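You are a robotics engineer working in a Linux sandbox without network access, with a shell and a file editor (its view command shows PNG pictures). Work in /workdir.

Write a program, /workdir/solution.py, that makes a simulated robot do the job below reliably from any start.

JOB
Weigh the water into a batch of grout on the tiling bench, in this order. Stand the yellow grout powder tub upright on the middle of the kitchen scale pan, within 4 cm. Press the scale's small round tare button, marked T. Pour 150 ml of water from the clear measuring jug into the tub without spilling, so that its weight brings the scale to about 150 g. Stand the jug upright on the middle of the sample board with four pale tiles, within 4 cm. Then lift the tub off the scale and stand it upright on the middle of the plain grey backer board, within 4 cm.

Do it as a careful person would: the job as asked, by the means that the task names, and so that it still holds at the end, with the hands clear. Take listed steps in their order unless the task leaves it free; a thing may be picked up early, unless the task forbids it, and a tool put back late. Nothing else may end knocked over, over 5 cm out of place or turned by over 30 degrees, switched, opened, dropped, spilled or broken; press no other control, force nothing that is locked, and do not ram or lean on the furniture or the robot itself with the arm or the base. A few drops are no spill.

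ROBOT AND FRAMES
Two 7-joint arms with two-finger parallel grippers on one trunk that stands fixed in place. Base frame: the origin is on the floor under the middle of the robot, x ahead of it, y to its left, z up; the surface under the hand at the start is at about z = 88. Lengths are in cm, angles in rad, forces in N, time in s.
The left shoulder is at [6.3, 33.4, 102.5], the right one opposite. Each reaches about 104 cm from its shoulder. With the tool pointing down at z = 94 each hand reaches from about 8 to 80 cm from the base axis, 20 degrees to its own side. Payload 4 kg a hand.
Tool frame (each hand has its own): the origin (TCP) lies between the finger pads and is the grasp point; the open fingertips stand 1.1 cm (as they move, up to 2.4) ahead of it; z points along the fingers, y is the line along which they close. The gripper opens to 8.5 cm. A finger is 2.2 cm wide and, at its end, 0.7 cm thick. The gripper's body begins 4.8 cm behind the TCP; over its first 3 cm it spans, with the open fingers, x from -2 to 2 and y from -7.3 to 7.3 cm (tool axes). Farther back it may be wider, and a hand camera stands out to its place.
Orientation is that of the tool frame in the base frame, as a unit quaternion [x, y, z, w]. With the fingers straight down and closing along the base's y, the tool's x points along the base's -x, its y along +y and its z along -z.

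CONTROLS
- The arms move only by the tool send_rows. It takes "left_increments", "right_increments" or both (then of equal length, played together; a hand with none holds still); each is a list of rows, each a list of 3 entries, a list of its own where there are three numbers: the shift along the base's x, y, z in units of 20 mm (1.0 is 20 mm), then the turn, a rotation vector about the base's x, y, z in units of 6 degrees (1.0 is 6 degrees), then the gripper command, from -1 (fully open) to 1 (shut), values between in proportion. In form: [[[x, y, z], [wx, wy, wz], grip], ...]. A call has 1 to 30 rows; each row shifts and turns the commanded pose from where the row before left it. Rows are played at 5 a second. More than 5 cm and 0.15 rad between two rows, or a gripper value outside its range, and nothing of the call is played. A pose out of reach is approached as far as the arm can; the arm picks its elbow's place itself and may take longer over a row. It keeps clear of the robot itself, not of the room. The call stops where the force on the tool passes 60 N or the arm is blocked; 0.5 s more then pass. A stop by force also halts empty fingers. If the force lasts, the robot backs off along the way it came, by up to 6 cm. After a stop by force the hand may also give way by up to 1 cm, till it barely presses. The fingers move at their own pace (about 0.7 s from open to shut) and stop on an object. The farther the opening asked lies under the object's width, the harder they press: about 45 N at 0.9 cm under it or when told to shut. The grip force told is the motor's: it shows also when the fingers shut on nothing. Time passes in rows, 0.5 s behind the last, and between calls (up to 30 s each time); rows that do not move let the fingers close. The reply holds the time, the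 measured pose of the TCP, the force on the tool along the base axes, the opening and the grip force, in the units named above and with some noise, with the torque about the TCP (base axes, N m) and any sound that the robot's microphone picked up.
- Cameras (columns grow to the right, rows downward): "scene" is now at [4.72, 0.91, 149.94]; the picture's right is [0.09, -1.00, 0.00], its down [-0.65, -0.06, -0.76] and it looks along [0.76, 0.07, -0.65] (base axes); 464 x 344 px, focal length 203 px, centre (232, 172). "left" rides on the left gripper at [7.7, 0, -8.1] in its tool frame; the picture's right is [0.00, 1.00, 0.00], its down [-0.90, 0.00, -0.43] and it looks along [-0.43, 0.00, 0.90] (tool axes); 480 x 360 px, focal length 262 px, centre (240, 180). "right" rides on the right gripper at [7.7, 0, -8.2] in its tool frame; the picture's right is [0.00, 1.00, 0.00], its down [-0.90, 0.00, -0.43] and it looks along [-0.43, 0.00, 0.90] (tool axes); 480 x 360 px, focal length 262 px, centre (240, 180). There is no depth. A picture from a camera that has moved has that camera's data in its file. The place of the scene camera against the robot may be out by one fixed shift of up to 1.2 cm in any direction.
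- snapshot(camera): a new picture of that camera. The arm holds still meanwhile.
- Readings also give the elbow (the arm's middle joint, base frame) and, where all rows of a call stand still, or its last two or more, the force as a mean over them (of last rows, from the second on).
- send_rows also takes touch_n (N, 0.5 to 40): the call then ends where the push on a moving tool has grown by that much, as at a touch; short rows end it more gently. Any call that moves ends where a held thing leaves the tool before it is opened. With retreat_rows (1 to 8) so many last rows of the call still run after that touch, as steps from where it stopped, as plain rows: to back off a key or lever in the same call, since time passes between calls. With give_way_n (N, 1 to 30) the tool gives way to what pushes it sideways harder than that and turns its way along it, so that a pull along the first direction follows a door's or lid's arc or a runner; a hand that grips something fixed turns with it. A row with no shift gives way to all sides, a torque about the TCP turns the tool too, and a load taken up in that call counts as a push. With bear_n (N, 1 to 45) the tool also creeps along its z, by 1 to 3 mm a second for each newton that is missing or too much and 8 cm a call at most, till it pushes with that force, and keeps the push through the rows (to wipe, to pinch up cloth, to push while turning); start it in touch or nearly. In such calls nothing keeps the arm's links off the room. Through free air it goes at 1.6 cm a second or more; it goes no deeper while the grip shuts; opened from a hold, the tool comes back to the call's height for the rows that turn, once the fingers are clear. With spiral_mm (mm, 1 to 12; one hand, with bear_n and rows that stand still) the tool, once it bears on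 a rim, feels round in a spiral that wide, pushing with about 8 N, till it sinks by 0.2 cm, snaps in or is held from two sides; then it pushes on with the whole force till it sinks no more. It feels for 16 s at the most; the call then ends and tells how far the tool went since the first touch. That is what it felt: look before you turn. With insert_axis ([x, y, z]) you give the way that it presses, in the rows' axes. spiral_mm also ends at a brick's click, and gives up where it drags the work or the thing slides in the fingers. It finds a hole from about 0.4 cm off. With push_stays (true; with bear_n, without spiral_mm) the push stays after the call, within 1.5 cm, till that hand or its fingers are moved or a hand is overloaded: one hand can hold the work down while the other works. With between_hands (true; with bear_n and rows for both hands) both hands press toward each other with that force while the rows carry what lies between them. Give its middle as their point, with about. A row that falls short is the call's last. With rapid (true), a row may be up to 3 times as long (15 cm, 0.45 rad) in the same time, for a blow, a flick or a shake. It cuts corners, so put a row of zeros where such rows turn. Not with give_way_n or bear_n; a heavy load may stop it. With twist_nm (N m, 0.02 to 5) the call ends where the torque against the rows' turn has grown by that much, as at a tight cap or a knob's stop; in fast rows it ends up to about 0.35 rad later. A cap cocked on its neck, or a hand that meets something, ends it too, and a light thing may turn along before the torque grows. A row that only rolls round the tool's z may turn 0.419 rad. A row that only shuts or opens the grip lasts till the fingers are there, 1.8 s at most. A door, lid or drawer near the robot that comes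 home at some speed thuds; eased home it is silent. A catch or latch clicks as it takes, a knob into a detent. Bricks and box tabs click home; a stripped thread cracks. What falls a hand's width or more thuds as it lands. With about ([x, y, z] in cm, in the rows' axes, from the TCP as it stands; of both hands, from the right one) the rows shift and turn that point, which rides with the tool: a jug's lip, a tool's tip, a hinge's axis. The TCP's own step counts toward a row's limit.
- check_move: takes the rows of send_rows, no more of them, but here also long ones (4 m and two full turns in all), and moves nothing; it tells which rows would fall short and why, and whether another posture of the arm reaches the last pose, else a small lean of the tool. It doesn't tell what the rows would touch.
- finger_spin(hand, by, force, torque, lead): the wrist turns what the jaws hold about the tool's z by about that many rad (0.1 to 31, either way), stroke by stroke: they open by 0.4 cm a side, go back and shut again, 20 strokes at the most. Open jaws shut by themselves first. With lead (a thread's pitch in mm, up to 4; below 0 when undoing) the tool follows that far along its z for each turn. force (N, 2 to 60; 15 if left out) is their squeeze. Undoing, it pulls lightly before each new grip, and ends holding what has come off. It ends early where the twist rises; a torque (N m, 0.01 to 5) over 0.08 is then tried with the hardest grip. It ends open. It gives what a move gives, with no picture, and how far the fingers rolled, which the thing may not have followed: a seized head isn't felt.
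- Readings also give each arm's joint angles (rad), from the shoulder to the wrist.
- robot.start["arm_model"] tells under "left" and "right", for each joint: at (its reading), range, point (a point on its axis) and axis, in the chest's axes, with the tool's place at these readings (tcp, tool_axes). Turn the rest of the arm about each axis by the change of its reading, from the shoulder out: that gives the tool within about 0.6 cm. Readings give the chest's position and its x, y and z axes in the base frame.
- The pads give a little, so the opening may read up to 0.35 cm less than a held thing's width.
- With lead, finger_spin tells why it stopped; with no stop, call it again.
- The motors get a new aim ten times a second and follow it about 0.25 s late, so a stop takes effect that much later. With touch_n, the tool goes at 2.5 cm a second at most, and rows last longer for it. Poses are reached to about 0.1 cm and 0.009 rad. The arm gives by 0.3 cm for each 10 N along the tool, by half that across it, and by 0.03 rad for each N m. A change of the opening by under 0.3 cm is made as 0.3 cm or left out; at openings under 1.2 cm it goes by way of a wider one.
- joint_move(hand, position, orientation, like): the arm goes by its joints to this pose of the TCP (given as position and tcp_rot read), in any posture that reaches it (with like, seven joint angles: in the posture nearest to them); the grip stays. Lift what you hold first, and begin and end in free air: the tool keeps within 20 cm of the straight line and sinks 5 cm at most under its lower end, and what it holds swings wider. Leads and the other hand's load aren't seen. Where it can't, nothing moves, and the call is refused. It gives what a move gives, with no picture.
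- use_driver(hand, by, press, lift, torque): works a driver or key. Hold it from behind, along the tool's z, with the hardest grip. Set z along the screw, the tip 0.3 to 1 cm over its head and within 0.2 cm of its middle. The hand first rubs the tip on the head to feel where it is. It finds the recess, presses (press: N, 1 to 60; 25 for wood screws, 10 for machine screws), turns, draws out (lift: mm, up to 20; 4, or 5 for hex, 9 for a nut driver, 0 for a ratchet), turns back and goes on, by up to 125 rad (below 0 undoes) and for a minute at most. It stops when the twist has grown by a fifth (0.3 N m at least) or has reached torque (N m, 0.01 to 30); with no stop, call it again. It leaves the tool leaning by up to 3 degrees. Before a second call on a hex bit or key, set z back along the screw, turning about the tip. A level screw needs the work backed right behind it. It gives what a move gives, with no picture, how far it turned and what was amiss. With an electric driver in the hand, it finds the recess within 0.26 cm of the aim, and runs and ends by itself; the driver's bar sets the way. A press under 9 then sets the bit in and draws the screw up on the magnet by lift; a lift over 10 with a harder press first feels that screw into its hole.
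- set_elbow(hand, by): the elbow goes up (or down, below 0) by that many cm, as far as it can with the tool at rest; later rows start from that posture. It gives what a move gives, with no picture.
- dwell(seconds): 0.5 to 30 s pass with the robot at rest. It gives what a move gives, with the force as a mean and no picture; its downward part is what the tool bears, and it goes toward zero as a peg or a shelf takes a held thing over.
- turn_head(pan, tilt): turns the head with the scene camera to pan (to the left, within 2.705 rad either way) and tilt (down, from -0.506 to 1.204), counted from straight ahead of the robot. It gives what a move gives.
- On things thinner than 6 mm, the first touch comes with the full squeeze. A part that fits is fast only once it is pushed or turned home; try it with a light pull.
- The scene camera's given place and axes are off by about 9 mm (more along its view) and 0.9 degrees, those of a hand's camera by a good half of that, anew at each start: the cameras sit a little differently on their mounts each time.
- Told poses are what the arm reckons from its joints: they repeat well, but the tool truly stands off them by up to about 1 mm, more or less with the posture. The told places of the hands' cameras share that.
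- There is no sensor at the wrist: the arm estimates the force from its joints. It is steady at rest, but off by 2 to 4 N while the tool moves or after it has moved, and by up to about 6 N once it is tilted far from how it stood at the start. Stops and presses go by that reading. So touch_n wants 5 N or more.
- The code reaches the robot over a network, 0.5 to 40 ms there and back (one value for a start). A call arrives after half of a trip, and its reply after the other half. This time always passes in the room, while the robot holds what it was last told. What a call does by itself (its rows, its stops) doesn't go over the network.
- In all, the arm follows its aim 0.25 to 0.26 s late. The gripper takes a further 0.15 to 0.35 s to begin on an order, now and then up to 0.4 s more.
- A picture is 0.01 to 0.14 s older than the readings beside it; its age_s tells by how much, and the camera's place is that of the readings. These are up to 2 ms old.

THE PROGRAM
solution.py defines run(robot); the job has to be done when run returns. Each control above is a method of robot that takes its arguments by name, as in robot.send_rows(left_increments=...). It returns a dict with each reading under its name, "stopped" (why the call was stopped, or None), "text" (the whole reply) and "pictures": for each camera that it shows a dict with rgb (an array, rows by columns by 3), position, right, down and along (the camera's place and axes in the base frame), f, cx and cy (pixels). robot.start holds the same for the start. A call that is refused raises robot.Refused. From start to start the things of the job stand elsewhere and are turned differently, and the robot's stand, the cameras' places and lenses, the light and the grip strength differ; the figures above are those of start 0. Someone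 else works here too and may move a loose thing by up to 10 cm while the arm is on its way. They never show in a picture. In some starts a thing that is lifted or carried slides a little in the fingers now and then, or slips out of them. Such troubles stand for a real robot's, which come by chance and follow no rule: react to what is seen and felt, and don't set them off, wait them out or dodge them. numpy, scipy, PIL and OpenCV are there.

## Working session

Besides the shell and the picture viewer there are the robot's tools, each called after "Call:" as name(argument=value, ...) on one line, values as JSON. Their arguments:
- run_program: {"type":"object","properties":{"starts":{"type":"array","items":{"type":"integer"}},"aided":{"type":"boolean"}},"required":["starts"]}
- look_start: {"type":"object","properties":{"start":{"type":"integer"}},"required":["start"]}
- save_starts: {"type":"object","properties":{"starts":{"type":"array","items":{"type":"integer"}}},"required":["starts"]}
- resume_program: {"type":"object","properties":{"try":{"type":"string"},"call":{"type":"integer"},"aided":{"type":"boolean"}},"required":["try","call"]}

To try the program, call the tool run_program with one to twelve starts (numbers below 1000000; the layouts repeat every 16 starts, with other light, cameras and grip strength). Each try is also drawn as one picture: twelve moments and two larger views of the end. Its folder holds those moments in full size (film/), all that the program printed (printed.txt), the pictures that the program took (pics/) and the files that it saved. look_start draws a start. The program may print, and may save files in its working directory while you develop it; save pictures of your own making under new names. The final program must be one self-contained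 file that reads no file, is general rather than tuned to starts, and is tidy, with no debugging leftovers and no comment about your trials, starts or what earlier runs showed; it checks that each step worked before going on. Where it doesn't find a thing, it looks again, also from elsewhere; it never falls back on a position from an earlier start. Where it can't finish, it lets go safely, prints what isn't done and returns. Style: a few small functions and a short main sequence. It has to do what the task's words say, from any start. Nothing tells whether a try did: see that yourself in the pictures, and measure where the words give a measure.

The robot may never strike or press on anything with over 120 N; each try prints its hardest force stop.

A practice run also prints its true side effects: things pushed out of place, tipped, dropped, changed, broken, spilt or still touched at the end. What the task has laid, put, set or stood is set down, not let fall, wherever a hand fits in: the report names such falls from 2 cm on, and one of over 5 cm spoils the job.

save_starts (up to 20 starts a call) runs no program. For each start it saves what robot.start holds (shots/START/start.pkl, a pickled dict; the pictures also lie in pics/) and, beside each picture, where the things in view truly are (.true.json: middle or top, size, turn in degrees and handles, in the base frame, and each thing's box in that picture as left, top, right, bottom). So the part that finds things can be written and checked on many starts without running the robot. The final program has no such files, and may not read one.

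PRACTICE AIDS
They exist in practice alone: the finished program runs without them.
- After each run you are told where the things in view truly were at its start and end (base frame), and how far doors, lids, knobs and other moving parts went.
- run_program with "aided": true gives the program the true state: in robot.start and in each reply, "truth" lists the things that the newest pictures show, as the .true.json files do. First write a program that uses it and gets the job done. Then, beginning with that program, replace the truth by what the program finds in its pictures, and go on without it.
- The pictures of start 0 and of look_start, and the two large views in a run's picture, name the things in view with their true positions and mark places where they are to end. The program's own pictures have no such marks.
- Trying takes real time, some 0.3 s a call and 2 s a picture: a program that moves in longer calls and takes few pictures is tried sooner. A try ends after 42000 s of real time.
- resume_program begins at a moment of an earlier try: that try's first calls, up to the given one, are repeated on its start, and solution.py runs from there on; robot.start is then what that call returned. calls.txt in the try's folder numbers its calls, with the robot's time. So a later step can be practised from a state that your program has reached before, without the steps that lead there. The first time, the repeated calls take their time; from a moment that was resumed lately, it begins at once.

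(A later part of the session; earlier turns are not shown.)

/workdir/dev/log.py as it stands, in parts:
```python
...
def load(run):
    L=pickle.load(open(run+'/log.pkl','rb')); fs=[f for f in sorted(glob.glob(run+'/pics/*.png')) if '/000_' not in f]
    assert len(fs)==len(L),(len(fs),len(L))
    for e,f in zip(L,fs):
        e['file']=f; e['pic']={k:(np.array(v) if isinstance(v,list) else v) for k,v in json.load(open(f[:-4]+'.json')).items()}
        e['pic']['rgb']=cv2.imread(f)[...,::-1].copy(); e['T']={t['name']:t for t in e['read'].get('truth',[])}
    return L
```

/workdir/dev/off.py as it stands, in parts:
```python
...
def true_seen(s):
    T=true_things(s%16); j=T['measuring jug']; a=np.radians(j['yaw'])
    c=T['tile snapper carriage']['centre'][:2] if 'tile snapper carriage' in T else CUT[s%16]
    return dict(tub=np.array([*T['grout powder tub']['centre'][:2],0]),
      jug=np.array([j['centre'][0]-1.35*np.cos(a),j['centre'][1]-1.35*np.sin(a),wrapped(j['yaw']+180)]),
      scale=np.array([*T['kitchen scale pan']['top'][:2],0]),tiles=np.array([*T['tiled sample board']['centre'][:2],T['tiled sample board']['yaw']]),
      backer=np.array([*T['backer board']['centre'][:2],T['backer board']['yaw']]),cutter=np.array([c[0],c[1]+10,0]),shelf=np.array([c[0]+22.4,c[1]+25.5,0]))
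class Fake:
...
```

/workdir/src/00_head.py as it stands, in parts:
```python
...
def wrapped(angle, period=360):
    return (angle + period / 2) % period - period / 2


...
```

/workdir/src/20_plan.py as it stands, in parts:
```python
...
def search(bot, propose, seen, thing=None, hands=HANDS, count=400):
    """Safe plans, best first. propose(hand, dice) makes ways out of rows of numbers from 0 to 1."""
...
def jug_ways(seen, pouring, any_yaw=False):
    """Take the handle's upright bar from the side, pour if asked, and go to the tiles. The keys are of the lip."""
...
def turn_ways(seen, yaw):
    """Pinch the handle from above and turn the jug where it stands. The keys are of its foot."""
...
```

```bash
cd /workdir && cat src/10_vision.py
```

```text
# ---------------------------------------------------------------- seeing
# A model is a list of (kind of edge, weight, polyline) in a thing's own axes, for an eye at given places.
# "line" is any edge or streak; the other kinds are colours, which lie to the left of their polyline.
# "faint" kinds leave harsh edges out, since clear plastic makes none.

def stroke(*corners, parts=8):
    corners = np.stack(np.broadcast_arrays(*corners)).astype(float)
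    points = [np.linspace(a, b, parts, endpoint=False) for a, b in zip(corners, corners[1:])]
    return np.moveaxis(np.concatenate([*points, corners[-1:]]), 0, -2)


def oblong(xs, ys, z, parts=8):
    return stroke(*[(xs[i], ys[j], z) for i, j in ((0, 0), (1, 0), (1, 1), (0, 1), (0, 0))], parts=parts)


def arc(radius, first, last, z, parts=24):
    angle = np.radians(np.linspace(first, last, parts + 1, axis=-1))
    return vector(radius * np.cos(angle), radius * np.sin(angle), z)


def cup_outline(eye, foot, rim, height):
    """The outline of a tapered cup: part of its rim, part of its foot and its two sides."""
    toward = bearing(eye.T)
    half = np.degrees(np.arccos(np.minimum((foot + (rim - foot) * eye[:, 2] / height) / np.hypot(*eye.T[:2]), 1)))
    top = arc(rim, toward + half, toward - half + 360 * (eye[:, 2] > height), height)
    bottom = arc(foot, toward - half, toward + half, 0, 8)
    open_view = (half > 0)[:, None]
    sides = [(bottom[:, -1], top[:, 0]), (top[:, -1], bottom[:, 0])]
    return top, bottom, *(stroke(a, np.where(open_view, b, a)) for a, b in sides)


def tub_model(eye):
    return [("yellow", 1, line) for line in cup_outline(eye, TUB_FOOT, TUB_RIM, TUB_HEIGHT)]


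def jug_body(eye, gap=0):
    outline = cup_outline(eye, JUG_FOOT, JUG_RIM, JUG_HEIGHT)
    return ([("faint line", 1, line) for line in (arc(JUG_RIM, gap, 360 - gap, JUG_HEIGHT, 30), *outline[1:])]
            + [("faint grey", 1, line) for line in outline])


HANDLE = stroke((-5.8, 0, 13), (-8.3, 0, 13), (-9.4, 0, 12.3), (-9.5, 0, 10.5), (-9.35, 0, 7), (-9.15, 0, 3.2), parts=3)
SPOUT = stroke((4.5, -3.95, 14.5), (6.95, -0.95, 14.5), (7.35, 0, 14.5), (6.95, 0.95, 14.5), (4.5, 3.95, 14.5), parts=3)


def jug_model(eye):
    along = np.gradient(HANDLE, axis=0)
    thick, wide = np.cross(along / np.linalg.norm(along, axis=1, keepdims=True), [0, 0.42, 0]), np.array([0, 1.05, 0])
    across = np.cross(eye[:, None] - HANDLE, along)
    angle = np.arctan2((across * thick).sum(-1), across @ wide)[..., None]
    edge = np.sin(angle) * thick + np.cos(angle) * wide
    return [*jug_body(eye, 45), ("line", 2.5, SPOUT), ("line", 1.5, HANDLE + edge), ("line", 1.5, HANDLE - edge)]


def scale_model(eye):
    display = oblong((-1.3, 1.3), (-3.15, 3.15), TOPS["scale"], 4) + [*DISPLAY_AT, 0]
    return [("green", 4, display), ("line", 2, display), ("line", 4, arc(0.92, 0, 360, BUTTON_TOP, 10) + [*BUTTON_AT, 0]),
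            ("line", 1, oblong(*OUTLINES["scale"], TOPS["scale"]))]


def tiles_model(eye):
    z = TOPS["tiles"]
    return [("pale", 1, oblong((-15.1, 15.1), (-10.1, 10.1), z)),
            ("line", 1, stroke((-14, 0, z), (14, 0, z))), ("line", 1, stroke((0, -9, z), (0, 9, z)))]


def backer_model(eye):
    z = TOPS["backer"]
    return [("pale", 1, oblong(*OUTLINES["backer"], z)),
            ("no line", 0.5, stroke((-12, 0, z), (12, 0, z))), ("no line", 0.5, stroke((0, -8, z), (0, 8, z)))]


def cutter_model(eye):
    return [("red", 1, stroke((8.4, -0.6, 89.5), (-10.2, -0.6, 89), (-10.2, -22, 88.5)))]


def shelf_model(eye):
    return [("blue", 1, stroke((19, -3.3, 135), (19, -3.3, SHELF_TOP), (4, -3.3, SHELF_TOP), (4, -30, SHELF_TOP)))]


def slope_of(image):
    return np.gradient(image, axis=1) + 1j * np.gradient(image, axis=0)


class View:
    """A picture with its camera, and the edges in it. The camera's error is a shift and a turn in its own axes."""

    def __init__(self, picture, error):
        self.told = np.array([picture[key] for key in ("position", "right", "down", "along")], float)
        self.f, self.centre = picture["f"], picture["cx"] - 0.5 + 1j * (picture["cy"] - 0.5)
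        r, g, b = np.log(np.moveaxis(np.asarray(picture["rgb"], np.float32), -1, 0) + 12)
        self.tones = {"yellow": (np.minimum(r, g) - b) / 0.45, "pale": b / 0.35, "green": (g - r) / 0.06,
                      "red": (r - g) / 0.5, "blue": (b - r) / 0.35, "faint grey": (b - r) / 0.09}
        self.light = (r + g + 2 * b) / 4
        self.slope = slope_of(cv2.GaussianBlur(self.light, (0, 0), 0.9))
        self.clear, self.fields = np.ones(r.shape, np.float32), {}
        self.correct(error)

    def correct(self, error):
        self.eye = self.told[0] + error[:3] @ self.told[1:]
        self.axes = Rotation.from_rotvec(error[3:], degrees=True).as_matrix() @ self.told[1:]

    def pixels(self, points):
        """Where points lie in the picture, as complex numbers, and how far ahead."""
        x, y, depth = np.moveaxis((points - self.eye) @ self.axes.T, -1, 0)
        return self.centre + self.f * (x + 1j * y) / np.maximum(depth, 0.1), depth

    def sample(self, image, pixels):
        return cv2.remap(image, pixels.real.astype(np.float32), pixels.imag.astype(np.float32), cv2.INTER_LINEAR)

    def hide(self, points):
        """Leave out the part of the picture that a convex body covers."""
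        pixels, depth = self.pixels(points)
        corners = vector(pixels.real, pixels.imag)[depth > 1].astype(np.int32)
        if len(corners):
            cv2.fillConvexPoly(self.clear, cv2.convexHull(corners), 0)

    def edges(self, kind, blur):
        """The edges' strength and direction as complex numbers; for lines the angle is doubled."""
        blur = 1.5 ** max(0, round(np.log(blur) / np.log(1.5)))
        if (kind, blur) not in self.fields:
            if "line" in kind:
                slope = self.slope ** 2 / (abs(self.slope) ** 2 + (1.5 * np.median(abs(self.slope))) ** 2)
                slope = slope * (1 + 0.7 * blur)
            else:
                slope = slope_of(self.tones[kind]) * 2.5 * blur
            if "faint" in kind:
                slope = slope / (1 + (cv2.dilate(abs(self.slope), np.ones((5, 5))) / 0.2) ** 4)
            field = cv2.GaussianBlur(np.dstack([slope.real, slope.imag]).astype(np.float32), (0, 0), blur)
            self.fields[kind, blur] = field / np.sqrt(1 + (field ** 2).sum(-1, keepdims=True))
        return self.fields[kind, blur]

    def match(self, model, p, R, slack):
        """How well a model fits at many poses, give or take slack cm, and what share of it is in sight."""
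        fit = sight = facing = whole = 1e-6
        for kind, weight, line in model(rotate(np.swapaxes(R, 1, 2), self.eye - p)):
            pixels, depth = self.pixels(p[:, None] + line @ np.swapaxes(R, 1, 2))
            middle, step = (pixels[:, 1:] + pixels[:, :-1]) / 2, np.diff(pixels)
            length = weight * np.linalg.norm(np.diff(line, axis=-2), axis=-1)
            across = np.minimum(weight * abs(step * depth[:, 1:]) / self.f, length)
            shown = across * self.sample(self.clear, middle) * (depth[:, 1:] > 2)
            field = self.edges(kind.replace("no ", ""), 0.6 * slack * self.f / max(8, np.median(depth)))
            left = -1j * step / (abs(step) + 1e-9)
            value = (self.sample(field, middle) @ [1, 1j] * left.conj() ** (2 if "line" in kind else 1)).real
            fit = fit + (shown * (0.6 - 2 * abs(value) if kind == "no line" else value)).sum(1)
            sight, facing, whole = sight + shown.sum(1), facing + across.sum(1), whole + length.sum(-1)
        return fit / np.sqrt(sight * whole), sight / facing


def lattice(*axes):
    return np.stack(np.meshgrid(*axes, indexing="ij"), -1).reshape(-1, len(axes)).astype(float)


def climb(rate, start, steps, slack):
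    """Refine parameters on ever finer grids; rate(parameters, slack) rates many at once."""
    for part in (0.5, 0.5, 0.25, 0.25, 0.12, 0.06):
        trials = start + part * lattice(*[(-step, 0, step) if step else (0,) for step in steps])
        start = trials[np.argmax(rate(trials, max(0.12, part * slack)))]
    return start


# For each thing: its model, the yaws to try, the step of the search in cm and the least fit that counts.
LOOKS = {"tub": (tub_model, [0], 2, 0.25), "jug": (jug_model, range(0, 360, 12), 1, 0.27),
         "tiles": (tiles_model, range(0, 180, 10), 2.5, 0.4), "scale": (scale_model, range(-40, 41, 10), 1, 0.4),
         "backer": (backer_model, range(0, 180, 10), 2.5, 0.4),
         "cutter": (cutter_model, [0], 2.5, 0.5), "shelf": (shelf_model, [0], 2.5, 0.5)}
# The middle of what shows best of each loose thing.
MARKS = {"tub": (0, 0, 95), "jug": (0, 0, 97), "scale": (-7, -1, 90), "tiles": (0, 0, 90), "backer": (0, 0, 89)}


def locate(view, name, seen):
    """The pose (x, y, yaw) at which a thing fits a view best, the fit and the share in sight.

    A thing seen before is sought near that place. It counts as moved if it fits better elsewhere
    and enough of the two places is in sight."""
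    model, yaws, step, least = LOOKS[name]

    def match(poses, slack, model=model):
        z = floor_at(seen, poses) if name in ABOVE_FOOT else 0
        return view.match(model, vector(*poses.T[:2], z), turned(poses[:, 2]), slack)

    def refined(start):
        pose = climb(lambda poses, slack: match(poses, slack)[0], start, (step, step, 10 * (len(yaws) > 1)), step)
        return pose, *np.ravel(match(pose[None], 0.2 * step))

    xs, ys = np.arange(28, 96, step), np.arange(-62, 62, step)
    if name in seen:
        xs, ys = (middle + np.arange(-12, 12.1, step) for middle in seen[name][:2])
    rough = [(0, jug_body)] if name == "jug" else [(yaw, model) for yaw in yaws]
    fits = np.max([match(lattice(xs, ys, [yaw]), step, shape)[0] for yaw, shape in rough], 0).reshape(len(xs), len(ys))
    peaks = np.where(fits == cv2.dilate(fits, np.ones((3, 3))), fits, -1)
    found, near = [], np.array([-0.4, 0, 0.4]) * step
    for i, j in zip(*np.unravel_index(np.argsort(-peaks, None)[:5], peaks.shape)):
        trials = lattice(xs[i] + near, ys[j] + near, yaws)
        found.append(refined(trials[np.argmax(match(trials, 0.6 * step)[0])]))
    x, y, _ = max(found, key=lambda each: each[1])[0]
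    trials = lattice([x], [y], np.linspace(yaws[0], yaws[-1], 2 * len(yaws) - 1))
    found.append(refined(trials[np.argmax(match(trials, 0.3 * step)[0])]))
    pose, fit, sight = max(found, key=lambda each: each[1])
    if name in seen:
        stayed = refined(seen[name])
        if fit < max(least + 0.06, stayed[1] + (0.02 if sight > 0.85 else 0.12)) or sight + stayed[2] < 0.95:
            return stayed
    return pose, fit, sight


def hide_robot(view, bot, camera):
    """Leave the arms and the camera's own fingers out of a picture."""
    for hand in HANDS.keys() - {camera}:
        balls = bot.balls(hand)
        discs = balls[:, None, :3] + balls[:, None, 3:] * (arc(1.05, 0, 360, 0, 12) @ view.axes)
        for disc in (*discs, *np.concatenate([discs[:6], discs[1:7]], 1), np.vstack([discs[6], discs[12]])):
            view.hide(disc)
    if camera in HANDS:
        (p, R), half = bot.pose(camera), bot.last[camera + "_opening"] / 2
        tip = 2.6 - 1.3 * (half / 4.25) ** 3
        for side in (1, -1):
            finger = lattice((-1.3, 1.4), (half - 0.25, half + 1.7), (tip - 5, tip))
            link = np.vstack([lattice((-1.4, 2), (half - 0.2, half + 2.6), [tip - 4.6]), lattice((-1.4, 2), (0.5, 7.5), [-7.5])])
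            for part in (finger, link):
                view.hide(p + (part * [1, side, 1]) @ R.T)


def hide_tub(view, foot):
    view.hide(foot + np.vstack([arc(TUB_FOOT + 0.4, 0, 360, 0), arc(TUB_RIM + 0.5, 0, 360, TUB_HEIGHT + 0.3)]))


def open_fingers_model(eye):
    """The edges of the open fingers and their pads, in the tool frame."""
    pad = oblong((4.3, 4.83), (-2.65, 0.75), 1.1, 6)[:, [2, 0, 1]]
    back = stroke((1.1, 4.83, 0.75), (1.1, 5.05, 0.75), (1.1, 6.0, -1.05), parts=5)
    face = stroke((1.1, 4.3, 0.75), (-1.1, 4.3, 0.75), (-1.1, 4.3, -2.65), parts=6)
    return [("line", 1, line * [1, side, 1]) for line in (pad, back, face) for side in (1, -1)]


def hand_error(views):
    """How a hand's camera sits off its told place, from views of its open fingers with their tool poses."""
    def rate(shifts, slack):
        fits = [view.match(open_fingers_model, p - shifts @ view.axes, R[None], slack / 2)[0] for view, p, R in views]
        return np.mean(fits, 0) - 0.025 * (shifts ** 2).sum(1)

    trials = lattice(*[np.arange(-1, 1.1, 0.2)] * 3)
    return np.append(climb(rate, trials[np.argmax(rate(trials, 0.3))], (0.2, 0.2, 0.2), 0.2), [0, 0, 0])


def head_error(view, sighted, known):
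    """How the head's camera sits off its told place, from where it sights things and where they are known to be."""
    def marks(poses):
        return np.reshape([placed(poses[name], MARKS[name]) for name in known if name in sighted], (-1, 3))

    def misfit(error):
        view.correct(error)
        miss = view.pixels(marks(known))[0] - pixels
        return np.concatenate([miss.real, miss.imag, error / [0.8, 0.8, 1, 0.6, 0.6, 0.6]])

    pixels = view.pixels(marks({name: pose for name, (pose, _) in sighted.items()}))[0]
    return least_squares(misfit, np.zeros(6), loss="soft_l1").x


def view_of(bot, camera):
    view = View(bot.look(camera), bot.errors[camera])
    hide_robot(view, bot, camera)
    return view


def sightings(view, seen, names):
    """The things that a view shows, each with its pose and with how many cm that may be off."""
    found, seen = {}, dict(seen)
    for name in names:
        pose, fit, sight = locate(view, name, seen)
        ray = view.eye - placed(pose, MARKS.get(name, (0, 0, BENCH)))
        doubt = (0.1 + 1.6 * np.linalg.norm(ray) / view.f) * np.linalg.norm(ray) / max(ray[2], 1) / sight
        if fit > LOOKS[name][3] and sight > 0.4 and doubt < 2.8:
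            found[name], seen[name] = (pose, doubt), pose
        if name == "tub" and name in seen:
            hide_tub(view, vector(*seen[name][:2], floor_at(seen, seen[name])))
        if name in TOPS and name in seen:
            view.hide(placed(seen[name], oblong(*OUTLINES[name], TOPS[name], 1)))
    return found


def notice(bot, seen, camera):
    """Take a picture and note what it tells better than was known; returns the names of the things found."""
    view = view_of(bot, camera)
    if bot.held == "tub":
        hide_tub(view, load_pose(bot, bot.plan)[0])
    found = sightings(view, seen, [name for name in LOOKS if name != bot.held and (name in MARKS or name not in seen)])
    for name, (pose, doubt) in found.items():
        doubt += 0.2 * (camera == "scene")
        if name not in seen or doubt < max(CLOSE, bot.doubts[name]) or apart(pose, seen[name]) > 0.8 + 1.2 * doubt:
            seen[name], bot.doubts[name] = pose, doubt
    return set(found)


def load_pose(bot, plan):
    """Where the foot of the load would be, and how turned, if it sat in the fingers as planned."""
    p, R = bot.pose(plan.hand)
    R = R @ plan.frame.T
    return p - R @ (plan.offset + ABOVE_FOOT[bot.held]), R


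# How a load may sit off in the fingers: down, sideways and ahead in cm, then roll, pitch and yaw.
SLIPS = {"tub": (np.arange(-0.4, 4.1, 0.4), (-0.4, 0, 0.4), np.arange(-0.4, 1.3, 0.4), [0], [0], [0]),
         "jug": (np.arange(-0.4, 2.5, 0.4), [0], [0], range(-12, 13, 4), (0, 4, 8), (-3, 0, 3))}


def slip_of(view, bot, plan):
    """How far the load is seen to have slid down in the fingers, and by how many degrees it leans."""
    (foot, R), (tcp, tool) = load_pose(bot, plan), bot.pose(plan.hand)

    def rate(slips, slack):
        turn = Rotation.from_rotvec(slips[:, 3:] @ R.T, degrees=True).as_matrix()
        feet = tcp + rotate(turn, foot - tcp + slips[:, :3] @ [-R[:, 2], tool[:, 1], R[:, 0]])
        unlikely = abs(slips) @ [0.015, 0.02, 0.02, 0.002, 0.003, 0.005]
        return view.match(LOOKS[bot.held][0], feet, turn @ R, 0.3)[0] - unlikely

    trials = lattice(*SLIPS[bot.held])
    slip = climb(rate, trials[np.argmax(rate(trials, 0.3))], [np.ptp(values[:2]) for values in SLIPS[bot.held]], 0.3)
    return slip[0], np.hypot(*slip[3:5])
```

```bash
cd /workdir && cat dev/e7.py dev/nopour.py; ls runs | tail -15; cat runs/012_start50/full.txt | tail -40; tail -30 runs/012_start50/calls.txt
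```

```text
import pickle, traceback, time, sys
np.set_printoptions(precision=1,suppress=True,linewidth=170)
NAMES=dict(tub='grout powder tub',jug='measuring jug',scale='kitchen scale pan',tiles='tiled sample board',backer='backer board',cutter='tile snapper carriage')
LOG=[]; ST={}; FULL=open('full.txt','w')
def tag():
    tags=[]; f=sys._getframe()
    while f and f.f_code.co_name!='run': tags.append(f.f_code.co_name); f=f.f_back
    return '/'.join(t for t in tags[::-1] if t[0] not in '<_' and t not in('tag','say','observe','notice','view_of','look','call','play'))
def say(loud,*a):
    s=f"{ST['bot'].last['time']:.0f}s "+' '.join(str(x) for x in a); print(s,file=FULL,flush=True)
    if loud: print(s[:150])
def tpose(k,t):
    c=t.get('centre',t.get('top')); a=np.radians(t.get('yaw',0))
    if k=='jug': return np.array([c[0]-1.35*np.cos(a),c[1]-1.35*np.sin(a),wrapped(t['yaw']+180)])
    if k=='cutter': return np.array([c[0],c[1]+10,0])
    if k=='scale': return np.array([c[0],c[1],wrapped(t['yaw']+90)])
    return np.array([c[0],c[1],t['yaw']*(k!='tub')],float)
_look=Bot.look
def _look2(bot,cam):
    pic=_look(bot,cam); p=bot.plan
    LOG.append(dict(cam=cam,tag=tag(),read={k:v for k,v in bot.last.items() if k not in('pictures','arm_model','text')},seen=dict(ST.get('seen',{})),held=bot.held,errors=dict(bot.errors),doubts=dict(bot.doubts),**(dict(offset=p.offset,frame=p.frame) if bot.held else {})))
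    return pic
Bot.look=_look2
_notice=notice
def notice(bot,seen,cam):
    ST['seen']=seen; old=dict(seen); found=_notice(bot,seen,cam); line=[]
    for k in seen:
        t=next((t for t in bot.last.get('truth',[]) if t['name']==NAMES.get(k)),None); new=k not in old or seen[k] is not old[k]
        if t and k!=bot.held:
            d=seen[k]-tpose(k,t); d[2]=wrapped(d[2],360 if k=='jug' else 180); line.append(f"{k}{'*'*new}{'?'*(k not in found)} {d}")
            if 'get_bearings' not in tag() and (apart(d,(0,0))>1.5 or k=='jug' and abs(d[2])>12 and 'jug/take' in tag()) and ST.get(k)!=tuple(d.round()): ST[k]=tuple(d.round()); say(1,'WRONG',k,d,cam,tag()[-36:])
        if k in old and apart(seen[k],old[k])>2 and 'get_bearings' not in tag(): say(1,'moved',k,seen[k]-old[k],cam,tag()[-36:])
    say(0,len(LOG)-1,cam,tag(),*line)
    return found
_well=well_held
def well_held(bot,plan):
    ok=_well(bot,plan); say(not ok,'held',ok,bot.held,f"sunk {plan.sunk:.1f} op {bot.last[plan.hand+'_opening']}",tag()[-30:]); return ok
_take=take_hold
def take_hold(bot,seen,plan,*a):
    ok=_take(bot,seen,plan,*a); say(not ok,'take',ok,a[0],plan.hand,f"safety {plan.safety:.1f} op {bot.last[plan.hand+'_opening']} f {bot.last[plan.hand+'_grasp_force']:.0f}"); return ok
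_read=read_scale
def read_scale(bot,seen):
    w=_read(bot,seen); p=bot.plan; more=''
    if bot.held=='jug':
        foot,R=load_pose(bot,p); more=f"pitch {getattr(p,'pitch',0):.1f} meas {np.degrees(np.arcsin(-R[2,0])):.1f} lip {foot+R@ABOVE_FOOT['jug']-[*seen['tub'][:2],101.8]} op {bot.last['left_opening']}"
        ST.setdefault('pour',[]).append(f"{getattr(p,'pitch',0):.0f}:{w}")
    say(0,f"({bot.last['time']:.1f}) weight",w,more); return w
_call=Bot.call
def _call2(bot,control,**k):
    ST['bot']=bot; s=_call(bot,control,**k)
    if s and ('as much as was asked' not in s or k.get('touch_n')==15): say(1,control,s[:70],tag()[-30:])
    return s
Bot.call=_call2
_run=run
def _run2(robot):
    t0=time.time()
    try: _run(robot)
    except Exception: print(traceback.format_exc()[-500:])
    print(' '.join(ST.get('pour',[]))[-260:])
    pickle.dump(LOG,open('log.pkl','wb')); say(1,'end',len(LOG),'pics',round(time.time()-t0),'s real')
run=_run2

def pour(bot,seen,plan):
    observe(bot,seen,'right'); plan.pitch=0; w=read_scale(bot,seen)
    for a in(20,21,22,23,24,25,26): tilt(bot,seen,plan,a); read_scale(bot,seen)
    tilt(bot,seen,plan,0,4); return 150 if w is not None and not changed(plan.seen,seen) else None
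011_start50
011_start67
011_start84
012_start26
012_start38
012_start39
012_start40
012_start41
012_start43
012_start44
012_start45
012_start47
012_start48
012_start49
012_start50
119s take True tub right safety 4.2 op 0.8 f 22
120s held True tub sunk 0.0 op 0.8 stand_tub/lift/carry/well_held
120s 26 scene stand_tub/lift/carry jug [ 0.3  0.2 -1.5] tiles [-0.1  0.3  0. ] scale [0.2 0.2 0. ] backer [0.2 0.2 0.4] cutter? [ 0.1 -0.2  0. ]
122s held True tub sunk 0.0 op 0.83 nd_tub/deliver/carry/well_held
122s 28 scene stand_tub/deliver/carry jug [ 0.3  0.2 -1.5] tiles [-0.1  0.3  0. ] scale [0.2 0.2 0. ] backer [0.2 0.2 0.4] cutter? [ 0.1 -0.2  0. ]
124s held False tub sunk 3.5 op 0.56 nd_tub/deliver/carry/well_held
135s 30 right stand_tub/deliver/let_go tub* [-0.3  0.2  0. ] jug? [ 0.3  0.2 -1.5] tiles? [-0.1  0.3  0. ] scale? [0.2 0.2 0. ] backer? [0.2 0.2 0.4] cutter? [ 0.1 -0.2  0. ]
141s 31 scene stand_tub/survey tub [-0.3  0.2  0. ] jug [ 0.3  0.2 -1.5] tiles [-0.1  0.3  0. ] scale [0.2 0.2 0. ] backer [0.2 0.2 0.4] cutter? [ 0.1 -0.2  0. ]
149s 32 scene stand_tub/take_hold/take_hold tub [-0.3  0.2  0. ] jug [ 0.3  0.2 -1.5] tiles [-0.1  0.3  0. ] scale [0.2 0.2 0. ] backer [0.2 0.2 0.4] cutter? [ 0.1 -0.2  0. ]
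149s 33 right stand_tub/take_hold/take_hold tub* [-0.2  0.3  0. ] jug? [ 0.3  0.2 -1.5] tiles? [-0.1  0.3  0. ] scale* [-0.5  0.   0.6] backer? [0.2 0.2 0.4] cutter? [ 0.1 -0.2  0. ]
155s 34 scene stand_tub/take_hold/take_hold tub [-0.2  0.3  0. ] jug [ 0.3  0.2 -1.5] tiles [-0.1  0.3  0. ] scale [-0.5  0.   0.6] backer? [0.2 0.2 0.4] cutter? [ 0.1 -0.2  0. ]
155s 35 right stand_tub/take_hold/take_hold tub* [-0.3  0.2  0. ] jug? [ 0.3  0.2 -1.5] tiles? [-0.1  0.3  0. ] scale? [-0.5  0.   0.6] backer? [0.2 0.2 0.4] cutter? [ 0.1 -0.2  0. ]
161s take True tub right safety 4.2 op 0.71 f 21
162s held True tub sunk 0.0 op 0.59 stand_tub/lift/carry/well_held
162s 37 scene stand_tub/lift/carry jug [ 0.3  0.2 -1.5] tiles [-0.1  0.3  0. ] scale [-0.5  0.   0.6] backer [0.2 0.2 0.4] cutter? [ 0.1 -0.2  0. ]
164s held True tub sunk 0.0 op 0.59 nd_tub/deliver/carry/well_held
164s 39 scene stand_tub/deliver/carry jug [ 0.3  0.2 -1.5] tiles [-0.1  0.3  0. ] scale [-0.5  0.   0.6] backer? [0.2 0.2 0.4] cutter? [ 0.1 -0.2  0. ]
166s held False tub sunk 3.5 op 0.56 nd_tub/deliver/carry/well_held
174s 41 right stand_tub/deliver/let_go tub* [-0.3  0.3  0. ] jug? [ 0.3  0.2 -1.5] tiles? [-0.1  0.3  0. ] scale* [-0.2  0.3  0.6] backer? [0.2 0.2 0.4] cutter? [ 0.1 -0.2  0. ]
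182s 42 scene stand_tub/survey tub [-0.3  0.3  0. ] jug [ 0.3  0.2 -1.5] tiles [-0.1  0.3  0. ] scale [-0.2  0.3  0.6] backer [0.2 0.2 0.4] cutter? [ 0.1 -0.2  0. ]
191s 43 scene stand_tub/take_hold/take_hold tub [-0.3  0.3  0. ] jug [ 0.3  0.2 -1.5] tiles [-0.1  0.3  0. ] scale [-0.2  0.3  0.6] backer [0.2 0.2 0.4] cutter? [ 0.1 -0.2  0. ]
191s 44 right stand_tub/take_hold/take_hold tub* [-0.   0.4  0. ] jug? [ 0.3  0.2 -1.5] tiles? [-0.1  0.3  0. ] scale* [-0.2  0.2  1.8] backer? [0.2 0.2 0.4] cutter? [ 0.1 -0.2  0. ]
197s 45 scene stand_tub/take_hold/take_hold tub [-0.   0.4  0. ] jug [ 0.3  0.2 -1.5] tiles [-0.1  0.3  0. ] scale [-0.2  0.2  1.8] backer [0.2 0.2 0.4] cutter? [ 0.1 -0.2  0. ]
197s 46 right stand_tub/take_hold/take_hold tub* [-0.1  0.4  0. ] jug? [ 0.3  0.2 -1.5] tiles? [-0.1  0.3  0. ] scale? [-0.2  0.2  1.8] backer? [0.2 0.2 0.4] cutter? [ 0.1 -0.2  0. ]
203s take True tub right safety 4.2 op 0.8 f 22
204s held True tub sunk 0.0 op 0.8 stand_tub/lift/carry/well_held
204s 48 scene stand_tub/lift/carry jug [ 0.3  0.2 -1.5] tiles [-0.1  0.3  0. ] scale [-0.2  0.2  1.8] backer? [0.2 0.2 0.4] cutter? [ 0.1 -0.2  0. ]
206s held True tub sunk 0.0 op 0.8 nd_tub/deliver/carry/well_held
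206s 50 scene stand_tub/deliver/carry jug [ 0.3  0.2 -1.5] tiles [-0.1  0.3  0. ] scale [-0.2  0.2  1.8] backer [0.2 0.2 0.4]
206s 51 right stand_tub/deliver jug? [ 0.3  0.2 -1.5] tiles? [-0.1  0.3  0. ] scale? [-0.2  0.2  1.8] backer? [0.2 0.2 0.4]
213s 52 right stand_tub/deliver/let_go tub* [-0.3  0.2  0. ] jug? [ 0.3  0.2 -1.5] tiles? [-0.1  0.3  0. ] scale* [-0.2  0.3  0.5] backer? [0.2 0.2 0.4] cutter? [ 0.1 -0.2  0. ]
222s 53 scene stand_tub/survey tub [-0.3  0.2  0. ] jug [ 0.3  0.2 -1.5] tiles [-0.1  0.3  0. ] scale [-0.2  0.3  0.5] backer [0.2 0.2 0.4] cutter? [ 0.1 -0.2  0. ]
232s 54 right tare tub [-0.3  0.2  0. ] jug [ 0.3  0.2 -1.5] tiles? [-0.1  0.3  0. ] scale* [-0.1 -0.1  0.5] backer? [0.2 0.2 0.4] cutter? [ 0.1 -0.2  0. ]
234s 55 right tare tub? [-0.3  0.2  0. ] jug? [ 0.3  0.2 -1.5] tiles? [-0.1  0.3  0. ] scale* [ 0.  -0.2 -0.1] backer? [0.2 0.2 0.4] cutter? [ 0.1 -0.2  0. ]
240s (239.6) weight 0 
249s 57 scene add_water/stand_tub/survey tub [-0.3  0.2  0. ] jug [ 0.3  0.2 -1.5] tiles [-0.1  0.3  0. ] scale [ 0.  -0.2 -0.1] backer [0.2 0.2 0.4] cutter? [ 0.1 -0.2  0. ]
256s 58 left add_water/grip_jug/close_look/inspect tub [-0.3  0.2  0. ] jug* [ 0.2  0.2 -1.5] tiles? [-0.1  0.3  0. ] backer? [0.2 0.2 0.4] cutter? [ 0.1 -0.2  0. ]
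264s 59 scene add_water/grip_jug/survey tub [-0.3  0.2  0. ] jug [ 0.2  0.2 -1.5] tiles [-0.1  0.3  0. ] backer [0.2 0.2 0.4] cutter? [ 0.1 -0.2  0. ]
274s 60 right add_water/grip_jug/inspect tub [-0.3  0.2  0. ] jug? [ 0.2  0.2 -1.5] tiles? [-0.1  0.3  0. ] backer? [0.2 0.2 0.4] cutter? [ 0.1 -0.2  0. ]
284s end 61 pics 728 s real
140 230.2 s joint_move
141 230.2 s check_move
142 231.5 s send_rows
143 231.5 s snapshot
144 233.8 s send_rows
145 233.8 s snapshot
146 235.4 s send_rows
147 236.1 s send_rows
148 238.3 s send_rows
149 239.6 s send_rows
150 239.6 s snapshot
151 240.4 s send_rows
152 241.3 s send_rows
153 248.7 s joint_move
154 248.7 s snapshot
155 254.9 s joint_move
156 254.9 s check_move
157 256.1 s send_rows
158 256.1 s snapshot
159 257.6 s send_rows
160 258.4 s send_rows
161 263.7 s joint_move
162 263.7 s snapshot
163 272.6 s joint_move
164 272.7 s check_move
165 273.9 s send_rows
166 273.9 s snapshot
167 276.7 s send_rows
168 278.0 s send_rows
169 284.0 s joint_move
```

```bash
cd /workdir && tail -22 runs/012_start45/full.txt | cut -c1-230; tail -30 runs/012_start45/calls.txt | tr '\n' ';'; cat dev/off.py dev/p1.py; cat dev/v0.py dev/log.py
```

```text
101s held True tub sunk 0.0 op 0.89 nd_tub/deliver/carry/well_held
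101s 25 scene stand_tub/deliver/carry jug [0.3 0.3 0.3] tiles [ 0.1 -0.1 -0.1] scale [0.4 0.7 0.7] backer? [0.2 0.5 0.8] cutter? [0.6 0.8 0. ]
103s held True tub sunk 0.0 op 0.89 nd_tub/deliver/carry/well_held
103s 27 scene stand_tub/deliver/carry jug [0.3 0.3 0.3] tiles [ 0.1 -0.1 -0.1] backer? [0.2 0.5 0.8] cutter? [0.6 0.8 0. ]
103s 28 left stand_tub/deliver jug? [0.3 0.3 0.3] tiles? [ 0.1 -0.1 -0.1] backer? [0.2 0.5 0.8] cutter? [0.6 0.8 0. ]
111s 29 left stand_tub/deliver/let_go tub* [0.1 0.3 0. ] jug? [0.3 0.3 0.3] tiles? [ 0.1 -0.1 -0.1] backer? [0.2 0.5 0.8] cutter? [0.6 0.8 0. ]
119s 30 scene stand_tub/survey tub [0.1 0.3 0. ] jug [0.3 0.3 0.3] tiles [ 0.1 -0.1 -0.1] backer [0.2 0.5 0.8] cutter? [0.6 0.8 0. ]
131s 31 right tare tub? [0.1 0.3 0. ] jug? [0.3 0.3 0.3] tiles? [ 0.1 -0.1 -0.1] backer? [0.2 0.5 0.8] cutter? [0.6 0.8 0. ]
133s 32 right tare tub? [0.1 0.3 0. ] jug? [0.3 0.3 0.3] tiles? [ 0.1 -0.1 -0.1] backer? [0.2 0.5 0.8] cutter? [0.6 0.8 0. ]
140s (139.6) weight 0 
150s 34 scene add_water/stand_tub/survey tub [0.1 0.3 0. ] jug [0.3 0.3 0.3] tiles [ 0.1 -0.1 -0.1] backer [0.2 0.5 0.8] cutter? [0.6 0.8 0. ]
157s 35 left add_water/grip_jug/close_look/inspect tub [0.1 0.3 0. ] jug* [0.1 0.3 1.6] tiles [ 0.1 -0.1 -0.1] backer? [0.2 0.5 0.8] cutter? [0.6 0.8 0. ]
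163s 36 scene add_water/grip_jug/survey tub [0.1 0.3 0. ] jug [0.1 0.3 1.6] tiles [ 0.1 -0.1 -0.1] backer [0.2 0.5 0.8] cutter? [0.6 0.8 0. ]
176s 37 scene add_water/grip_jug/turn_jug/take_hold/take_hold tub [0.1 0.3 0. ] jug [0.1 0.3 1.6] tiles [ 0.1 -0.1 -0.1] backer [0.2 0.5 0.8]
176s 38 right add_water/grip_jug/turn_jug/take_hold/take_hold tub? [0.1 0.3 0. ] jug* [-0. -0.  1.] tiles [ 0.1 -0.1 -0.1] backer? [0.2 0.5 0.8]
181s 39 scene add_water/grip_jug/turn_jug/take_hold/take_hold tub [0.1 0.3 0. ] jug [-0. -0.  1.] tiles [ 0.1 -0.1 -0.1] backer [0.2 0.5 0.8]
181s 40 right add_water/grip_jug/turn_jug/take_hold/take_hold tub? [0.1 0.3 0. ] jug* [ 0.2  0.1 -1.5] tiles [ 0.1 -0.1 -0.1] backer? [0.2 0.5 0.8]
188s take True jug right safety 3.1 op 2.21 f 24
201s 41 scene add_water/stand_tub/survey tub [0.1 0.3 0. ] jug [-0.2 -0.2  0.9] tiles [ 0.1 -0.1 -0.1] backer [0.2 0.5 0.8] cutter? [0.6 0.8 0. ]
208s 42 left add_water/grip_jug/close_look/inspect tub [0.1 0.3 0. ] jug* [ 0.2  0.4 -0.4] tiles? [ 0.1 -0.1 -0.1] backer? [0.2 0.5 0.8] cutter? [0.6 0.8 0. ]
215s 43 scene add_water/grip_jug/survey tub [0.1 0.3 0. ] jug [ 0.2  0.4 -0.4] tiles [ 0.1 -0.1 -0.1] backer [0.2 0.5 0.8] cutter? [0.6 0.8 0. ]
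215s end 44 pics 435 s real
93 156.6 s snapshot;94 158.1 s send_rows;95 158.8 s send_rows;96 163.3 s joint_move;97 163.3 s snapshot;98 174.3 s joint_move;99 174.4 s check_move;100 175.7 s send_rows;101 175.7 s snapshot;102 176.3 s snapshot;103 181.3 s send_rows;104 181.3 s snapshot;105 181.9 s snapshot;106 186.6 s send_rows;107 188.2 s send_rows;108 192.5 s send_rows;109 193.8 s send_rows;110 194.9 s send_rows;111 195.7 s send_rows;112 196.4 s send_rows;113 201.0 s joint_move;114 201.1 s snapshot;115 206.7 s joint_move;116 206.7 s check_move;117 207.8 s send_rows;118 207.9 s snapshot;119 209.3 s send_rows;120 210.0 s send_rows;121 214.7 s joint_move;122 214.8 s snapshot;import sys,json,pickle,time,glob
for f in sorted(glob.glob('src/*.py')): exec(compile(open(f).read(),f,'exec'))
np.set_printoptions(precision=2,suppress=True,linewidth=170)
def true_things(s):
    T={}
    for c in ('scene','left','right'):
        for t in json.load(open(f'shots/{s}/pics/000_{c}.true.json'))['things']: T[t['name']]=t
    return T
CUT={0:(59.6,-48),5:(49.6,-58),8:(49.6,-48),10:(49.6,-58),15:(49.6,-48)}
def true_seen(s):
    T=true_things(s%16); j=T['measuring jug']; a=np.radians(j['yaw'])
    c=T['tile snapper carriage']['centre'][:2] if 'tile snapper carriage' in T else CUT[s%16]
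    return dict(tub=np.array([*T['grout powder tub']['centre'][:2],0]),
      jug=np.array([j['centre'][0]-1.35*np.cos(a),j['centre'][1]-1.35*np.sin(a),wrapped(j['yaw']+180)]),
      scale=np.array([*T['kitchen scale pan']['top'][:2],0]),tiles=np.array([*T['tiled sample board']['centre'][:2],T['tiled sample board']['yaw']]),
      backer=np.array([*T['backer board']['centre'][:2],T['backer board']['yaw']]),cutter=np.array([c[0],c[1]+10,0]),shelf=np.array([c[0]+22.4,c[1]+25.5,0]))
class Fake:
    def __init__(s,st):
        s.arms={h:Arm(st,h) for h in HANDS}; s.random=np.random.default_rng(0)
        s.q={h:s.arms[h].posture(np.array([[36,58*HANDS[h],126.]]),tool_frame(np.array([25.*HANDS[h]]),np.array([25.])),np.array([False]))[0][0] for h in HANDS}
    def joints(s,h): return s.q[h]
    def other(s,h): return 'left' if h=='right' else 'right'
    def balls(s,h): return s.arms[h].balls(s.q[h][None])[0]
exec(open('dev/off.py').read())
for s in range(16):
    bot=Fake(pickle.load(open(f'shots/{s}/start.pkl','rb'))); seen=true_seen(s); out=[]
    def rep(p,lo,hi): return f"{p[0].hand[0]} saf {p[0].safety:.1f} lean {span(p[0].dice[0],lo,hi):.0f}" if p else 'NONE'
    out.append(rep(search(bot,tub_ways(seen,'scale'),seen,'tub'),28,58)); seen['tub']=seen['scale'].copy()
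    out.append(rep(search(bot,jug_ways(seen,True),seen,'jug',['left']),58,80)); out.append(rep(search(bot,jug_ways(seen,True,True),seen,'jug',['left']),58,80)); seen['jug']=seen['tiles']*[1,1,0]+[0,0,-150]
    out.append(rep(search(bot,tub_ways(seen,'backer'),seen,'tub'),28,58))
    print(s,' | '.join(out))
exec(open('dev/off.py').read()); exec(open('dev/data.py').read())
import os
class Rec(Bot):
    def __init__(s,e):
        if e['run'] not in ARMS:
            st=pickle.load(open(f"shots/{int(e['run'].split('start')[1])%16}/start.pkl",'rb')); ARMS[e['run']]={h:Arm(st,h) for h in HANDS}
        s.arms=ARMS[e['run']]; s.last=e['read']; s.held=e.get('held')
ARMS={}
ERR=pickle.load(open('dev/err.pkl','rb')) if os.path.exists('dev/err.pkl') else {}
def mkview(e,tub=False,cal=True):
    v=View(e['pic'],ERR.get((e['run'],e['cam']),np.zeros(6))*cal); v.rgb=e['pic']['rgb'].astype(np.float32); hide_robot(v,Rec(e),e['cam'])
    if tub and 'grout powder tub' in e['T']: hide_tub(v,np.array(e['T']['grout powder tub']['centre'])-[0,0,6])
    return v
def draw(v,name,pose,seen,im=None,s=2,col=(0,255,0)):
    if im is None:
        im=cv2.resize(np.clip(v.rgb*(0.55+0.65*v.clear[...,None]),0,255).astype(np.uint8),None,fx=s,fy=s,interpolation=cv2.INTER_CUBIC)
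    p=vector(pose[0],pose[1],floor_at(seen,pose) if name in ABOVE_FOOT else 0)[None]; R=turned(np.array([pose[2]]))
    for kind,w,line in LOOKS[name][0](rotate(np.swapaxes(R,1,2),v.eye-p)):
        px,d=v.pixels(p[:,None]+line@np.swapaxes(R,1,2))
        for q in px[0][d[0]>1]: cv2.circle(im,(int((q.real+.5)*s),int((q.imag+.5)*s)),1,col,-1)
    return im
def err(name,pose,t):
    d=pose-t; d[2]=wrapped(d[2],180 if name in('tiles','backer') else 360); return d
def hide_flat(v,name,pose):
    v.hide(placed(pose,oblong(*OUTLINES[name],TOPS[name],1)))
def find_all(v,seen,names=LOOKS):
    seen=dict(seen); out={}
    for name in names:
        pose,fit,sight=out[name]=locate(v,name,seen); seen[name]=pose
        if name=='tub': hide_tub(v,vector(*pose[:2],floor_at(seen,pose)))
        if name in('scale','tiles'): hide_flat(v,name,pose)
    return out
import pickle,glob,json,cv2,numpy as np
def load(run):
    L=pickle.load(open(run+'/log.pkl','rb')); fs=[f for f in sorted(glob.glob(run+'/pics/*.png')) if '/000_' not in f]
    assert len(fs)==len(L),(len(fs),len(L))
    for e,f in zip(L,fs):
        e['file']=f; e['pic']={k:(np.array(v) if isinstance(v,list) else v) for k,v in json.load(open(f[:-4]+'.json')).items()}
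        e['pic']['rgb']=cv2.imread(f)[...,::-1].copy(); e['T']={t['name']:t for t in e['read'].get('truth',[])}
    return L
```

```bash
cd /workdir && cat > dev/p2.py <<'E'
exec(open('dev/off.py').read())
import os
for run in ('runs/012_start45','runs/012_start50'):
    L=pickle.load(open(run+'/log.pkl','rb')); s=int(run.split('start')[1])%16
    for i in ((36,43) if s==13 else (59,)):
        seen=dict(L[i]['seen']); print(run,i,L[i]['tag'],{k:v for k,v in seen.items()}); print('true',true_seen(s))
        for seed in range(4):
            bot=Fake(pickle.load(open(f'shots/{s}/start.pkl','rb'))); bot.random=np.random.default_rng(seed)
            t=time.time(); a=search(bot,jug_ways(seen,True),seen,'jug',['left']); b=search(bot,jug_ways(seen,True,True),seen,'jug',['left'])
            print(' own',[round(p.safety,1) for p in a[:3]],'any',[(round(p.safety,1),round(wrapped(p.keys[2,3]))) for p in b[:3]],round(time.time()-t,1),'s',end=' ')
            if b:
                c=search(bot,turn_ways(seen,b[0].keys[2,3]),seen,'jug'); print('turn',[(p.hand,round(p.safety,1)) for p in c[:2]])
E
python dev/p2.py
```

```text
runs/012_start45 36 add_water/grip_jug/survey {'tub': array([ 42.83, -27.32,   0.  ]), 'jug': array([43.46,  2.16, 98.6 ]), 'tiles': array([39.6 , 28.32, 86.9 ]), 'scale': array([ 42.58, -27.8 ,   0.1 ]), 'backer': array([ 67.47, -33.55, 103.8 ]), 'cutter': array([ 45.17, -42.23,   0.  ]), 'shelf': array([ 66.65, -26.95,   0.  ])}
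true {'tub': array([69.3,  1.4,  0. ]), 'jug': array([43.31,  1.84, 98.  ]), 'scale': array([ 42.4, -27.8,   0. ]), 'tiles': array([ 39.5,  28.4, -93. ]), 'backer': array([ 67.3, -34. , -77. ]), 'cutter': array([ 44.6, -43. ,   0. ]), 'shelf': array([ 67. , -27.5,   0. ])}
 own [] any [(np.float64(4.0), -172), (np.float64(3.9), -173), (np.float64(3.9), -157)] 2.6 s turn [('right', np.float64(1.9)), ('right', np.float64(1.9))]
 own [] any [(np.float64(5.3), -180), (np.float64(4.0), 177), (np.float64(4.5), 176)] 2.5 s turn [('right', np.float64(2.4)), ('right', np.float64(2.4))]
 own [] any [(np.float64(3.8), -175), (np.float64(3.6), -168), (np.float64(3.2), -168)] 2.7 s turn [('right', np.float64(2.1)), ('right', np.float64(2.1))]
 own [] any [(np.float64(4.0), 167), (np.float64(4.0), 161), (np.float64(4.1), 174)] 2.5 s turn [('right', np.float64(3.2)), ('right', np.float64(3.2))]
runs/012_start45 43 add_water/grip_jug/survey {'tub': array([ 42.83, -27.32,   0.  ]), 'jug': array([  44.02,    2.48, -193.36]), 'tiles': array([39.6 , 28.32, 86.9 ]), 'scale': array([ 42.58, -27.8 ,   0.1 ]), 'backer': array([ 67.47, -33.55, 103.8 ]), 'cutter': array([ 45.17, -42.23,   0.  ]), 'shelf': array([ 66.65, -26.95,   0.  ])}
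true {'tub': array([69.3,  1.4,  0. ]), 'jug': array([43.31,  1.84, 98.  ]), 'scale': array([ 42.4, -27.8,   0. ]), 'tiles': array([ 39.5,  28.4, -93. ]), 'backer': array([ 67.3, -34. , -77. ]), 'cutter': array([ 44.6, -43. ,   0. ]), 'shelf': array([ 67. , -27.5,   0. ])}
 own [] any [(np.float64(4.0), -173), (np.float64(3.8), -166), (np.float64(3.8), -171)] 2.5 s turn []
 own [np.float64(3.5), np.float64(3.5), np.float64(3.5)] any [(np.float64(5.3), -179), (np.float64(5.2), 180), (np.float64(4.0), -179)] 2.5 s turn []
 own [np.float64(0.7)] any [(np.float64(4.0), -172), (np.float64(4.1), -167), (np.float64(4.0), -164)] 2.7 s turn []
 own [np.float64(3.9), np.float64(3.9), np.float64(3.6)] any [(np.float64(4.0), -172), (np.float64(4.0), -174), (np.float64(4.0), -165)] 2.6 s turn []
runs/012_start50 59 add_water/grip_jug/survey {'tub': array([ 41.8 , -39.33,   0.  ]), 'jug': array([ 39.28, -19.97, 218.5 ]), 'tiles': array([34.32, 32.23,  5.  ]), 'scale': array([ 42.61, -39.54,   0.5 ]), 'backer': array([ 70.95, -54.92,  79.4 ]), 'cutter': array([ 44.73, -48.25,   0.  ]), 'shelf': array([ 66.28, -32.08,   0.  ])}
true {'tub': array([ 71. , -16.7,   0. ]), 'jug': array([  39.07,  -20.17, -140.  ]), 'scale': array([ 42.4, -39.8,   0. ]), 'tiles': array([34.4, 31.9,  5. ]), 'backer': array([  70.8,  -55.1, -101. ]), 'cutter': array([ 44.6, -48. ,   0. ]), 'shelf': array([ 67. , -32.5,   0. ])}
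 own [] any [(np.float64(3.0), -157), (np.float64(2.5), 178), (np.float64(2.1), -148)] 2.7 s turn [('right', np.float64(4.7)), ('right', np.float64(4.7))]
 own [] any [(np.float64(2.2), -175), (np.float64(2.1), -177), (np.float64(2.1), -175)] 2.8 s turn [('right', np.float64(4.7)), ('right', np.float64(4.7))]
 own [] any [(np.float64(2.2), -173), (np.float64(2.0), -164), (np.float64(1.6), -158)] 2.8 s turn [('right', np.float64(4.7)), ('right', np.float64(4.7))]
 own [] any [(np.float64(2.7), -170), (np.float64(1.9), -157), (np.float64(2.0), -172)] 2.5 s turn [('right', np.float64(4.7)), ('right', np.float64(4.7))]
```

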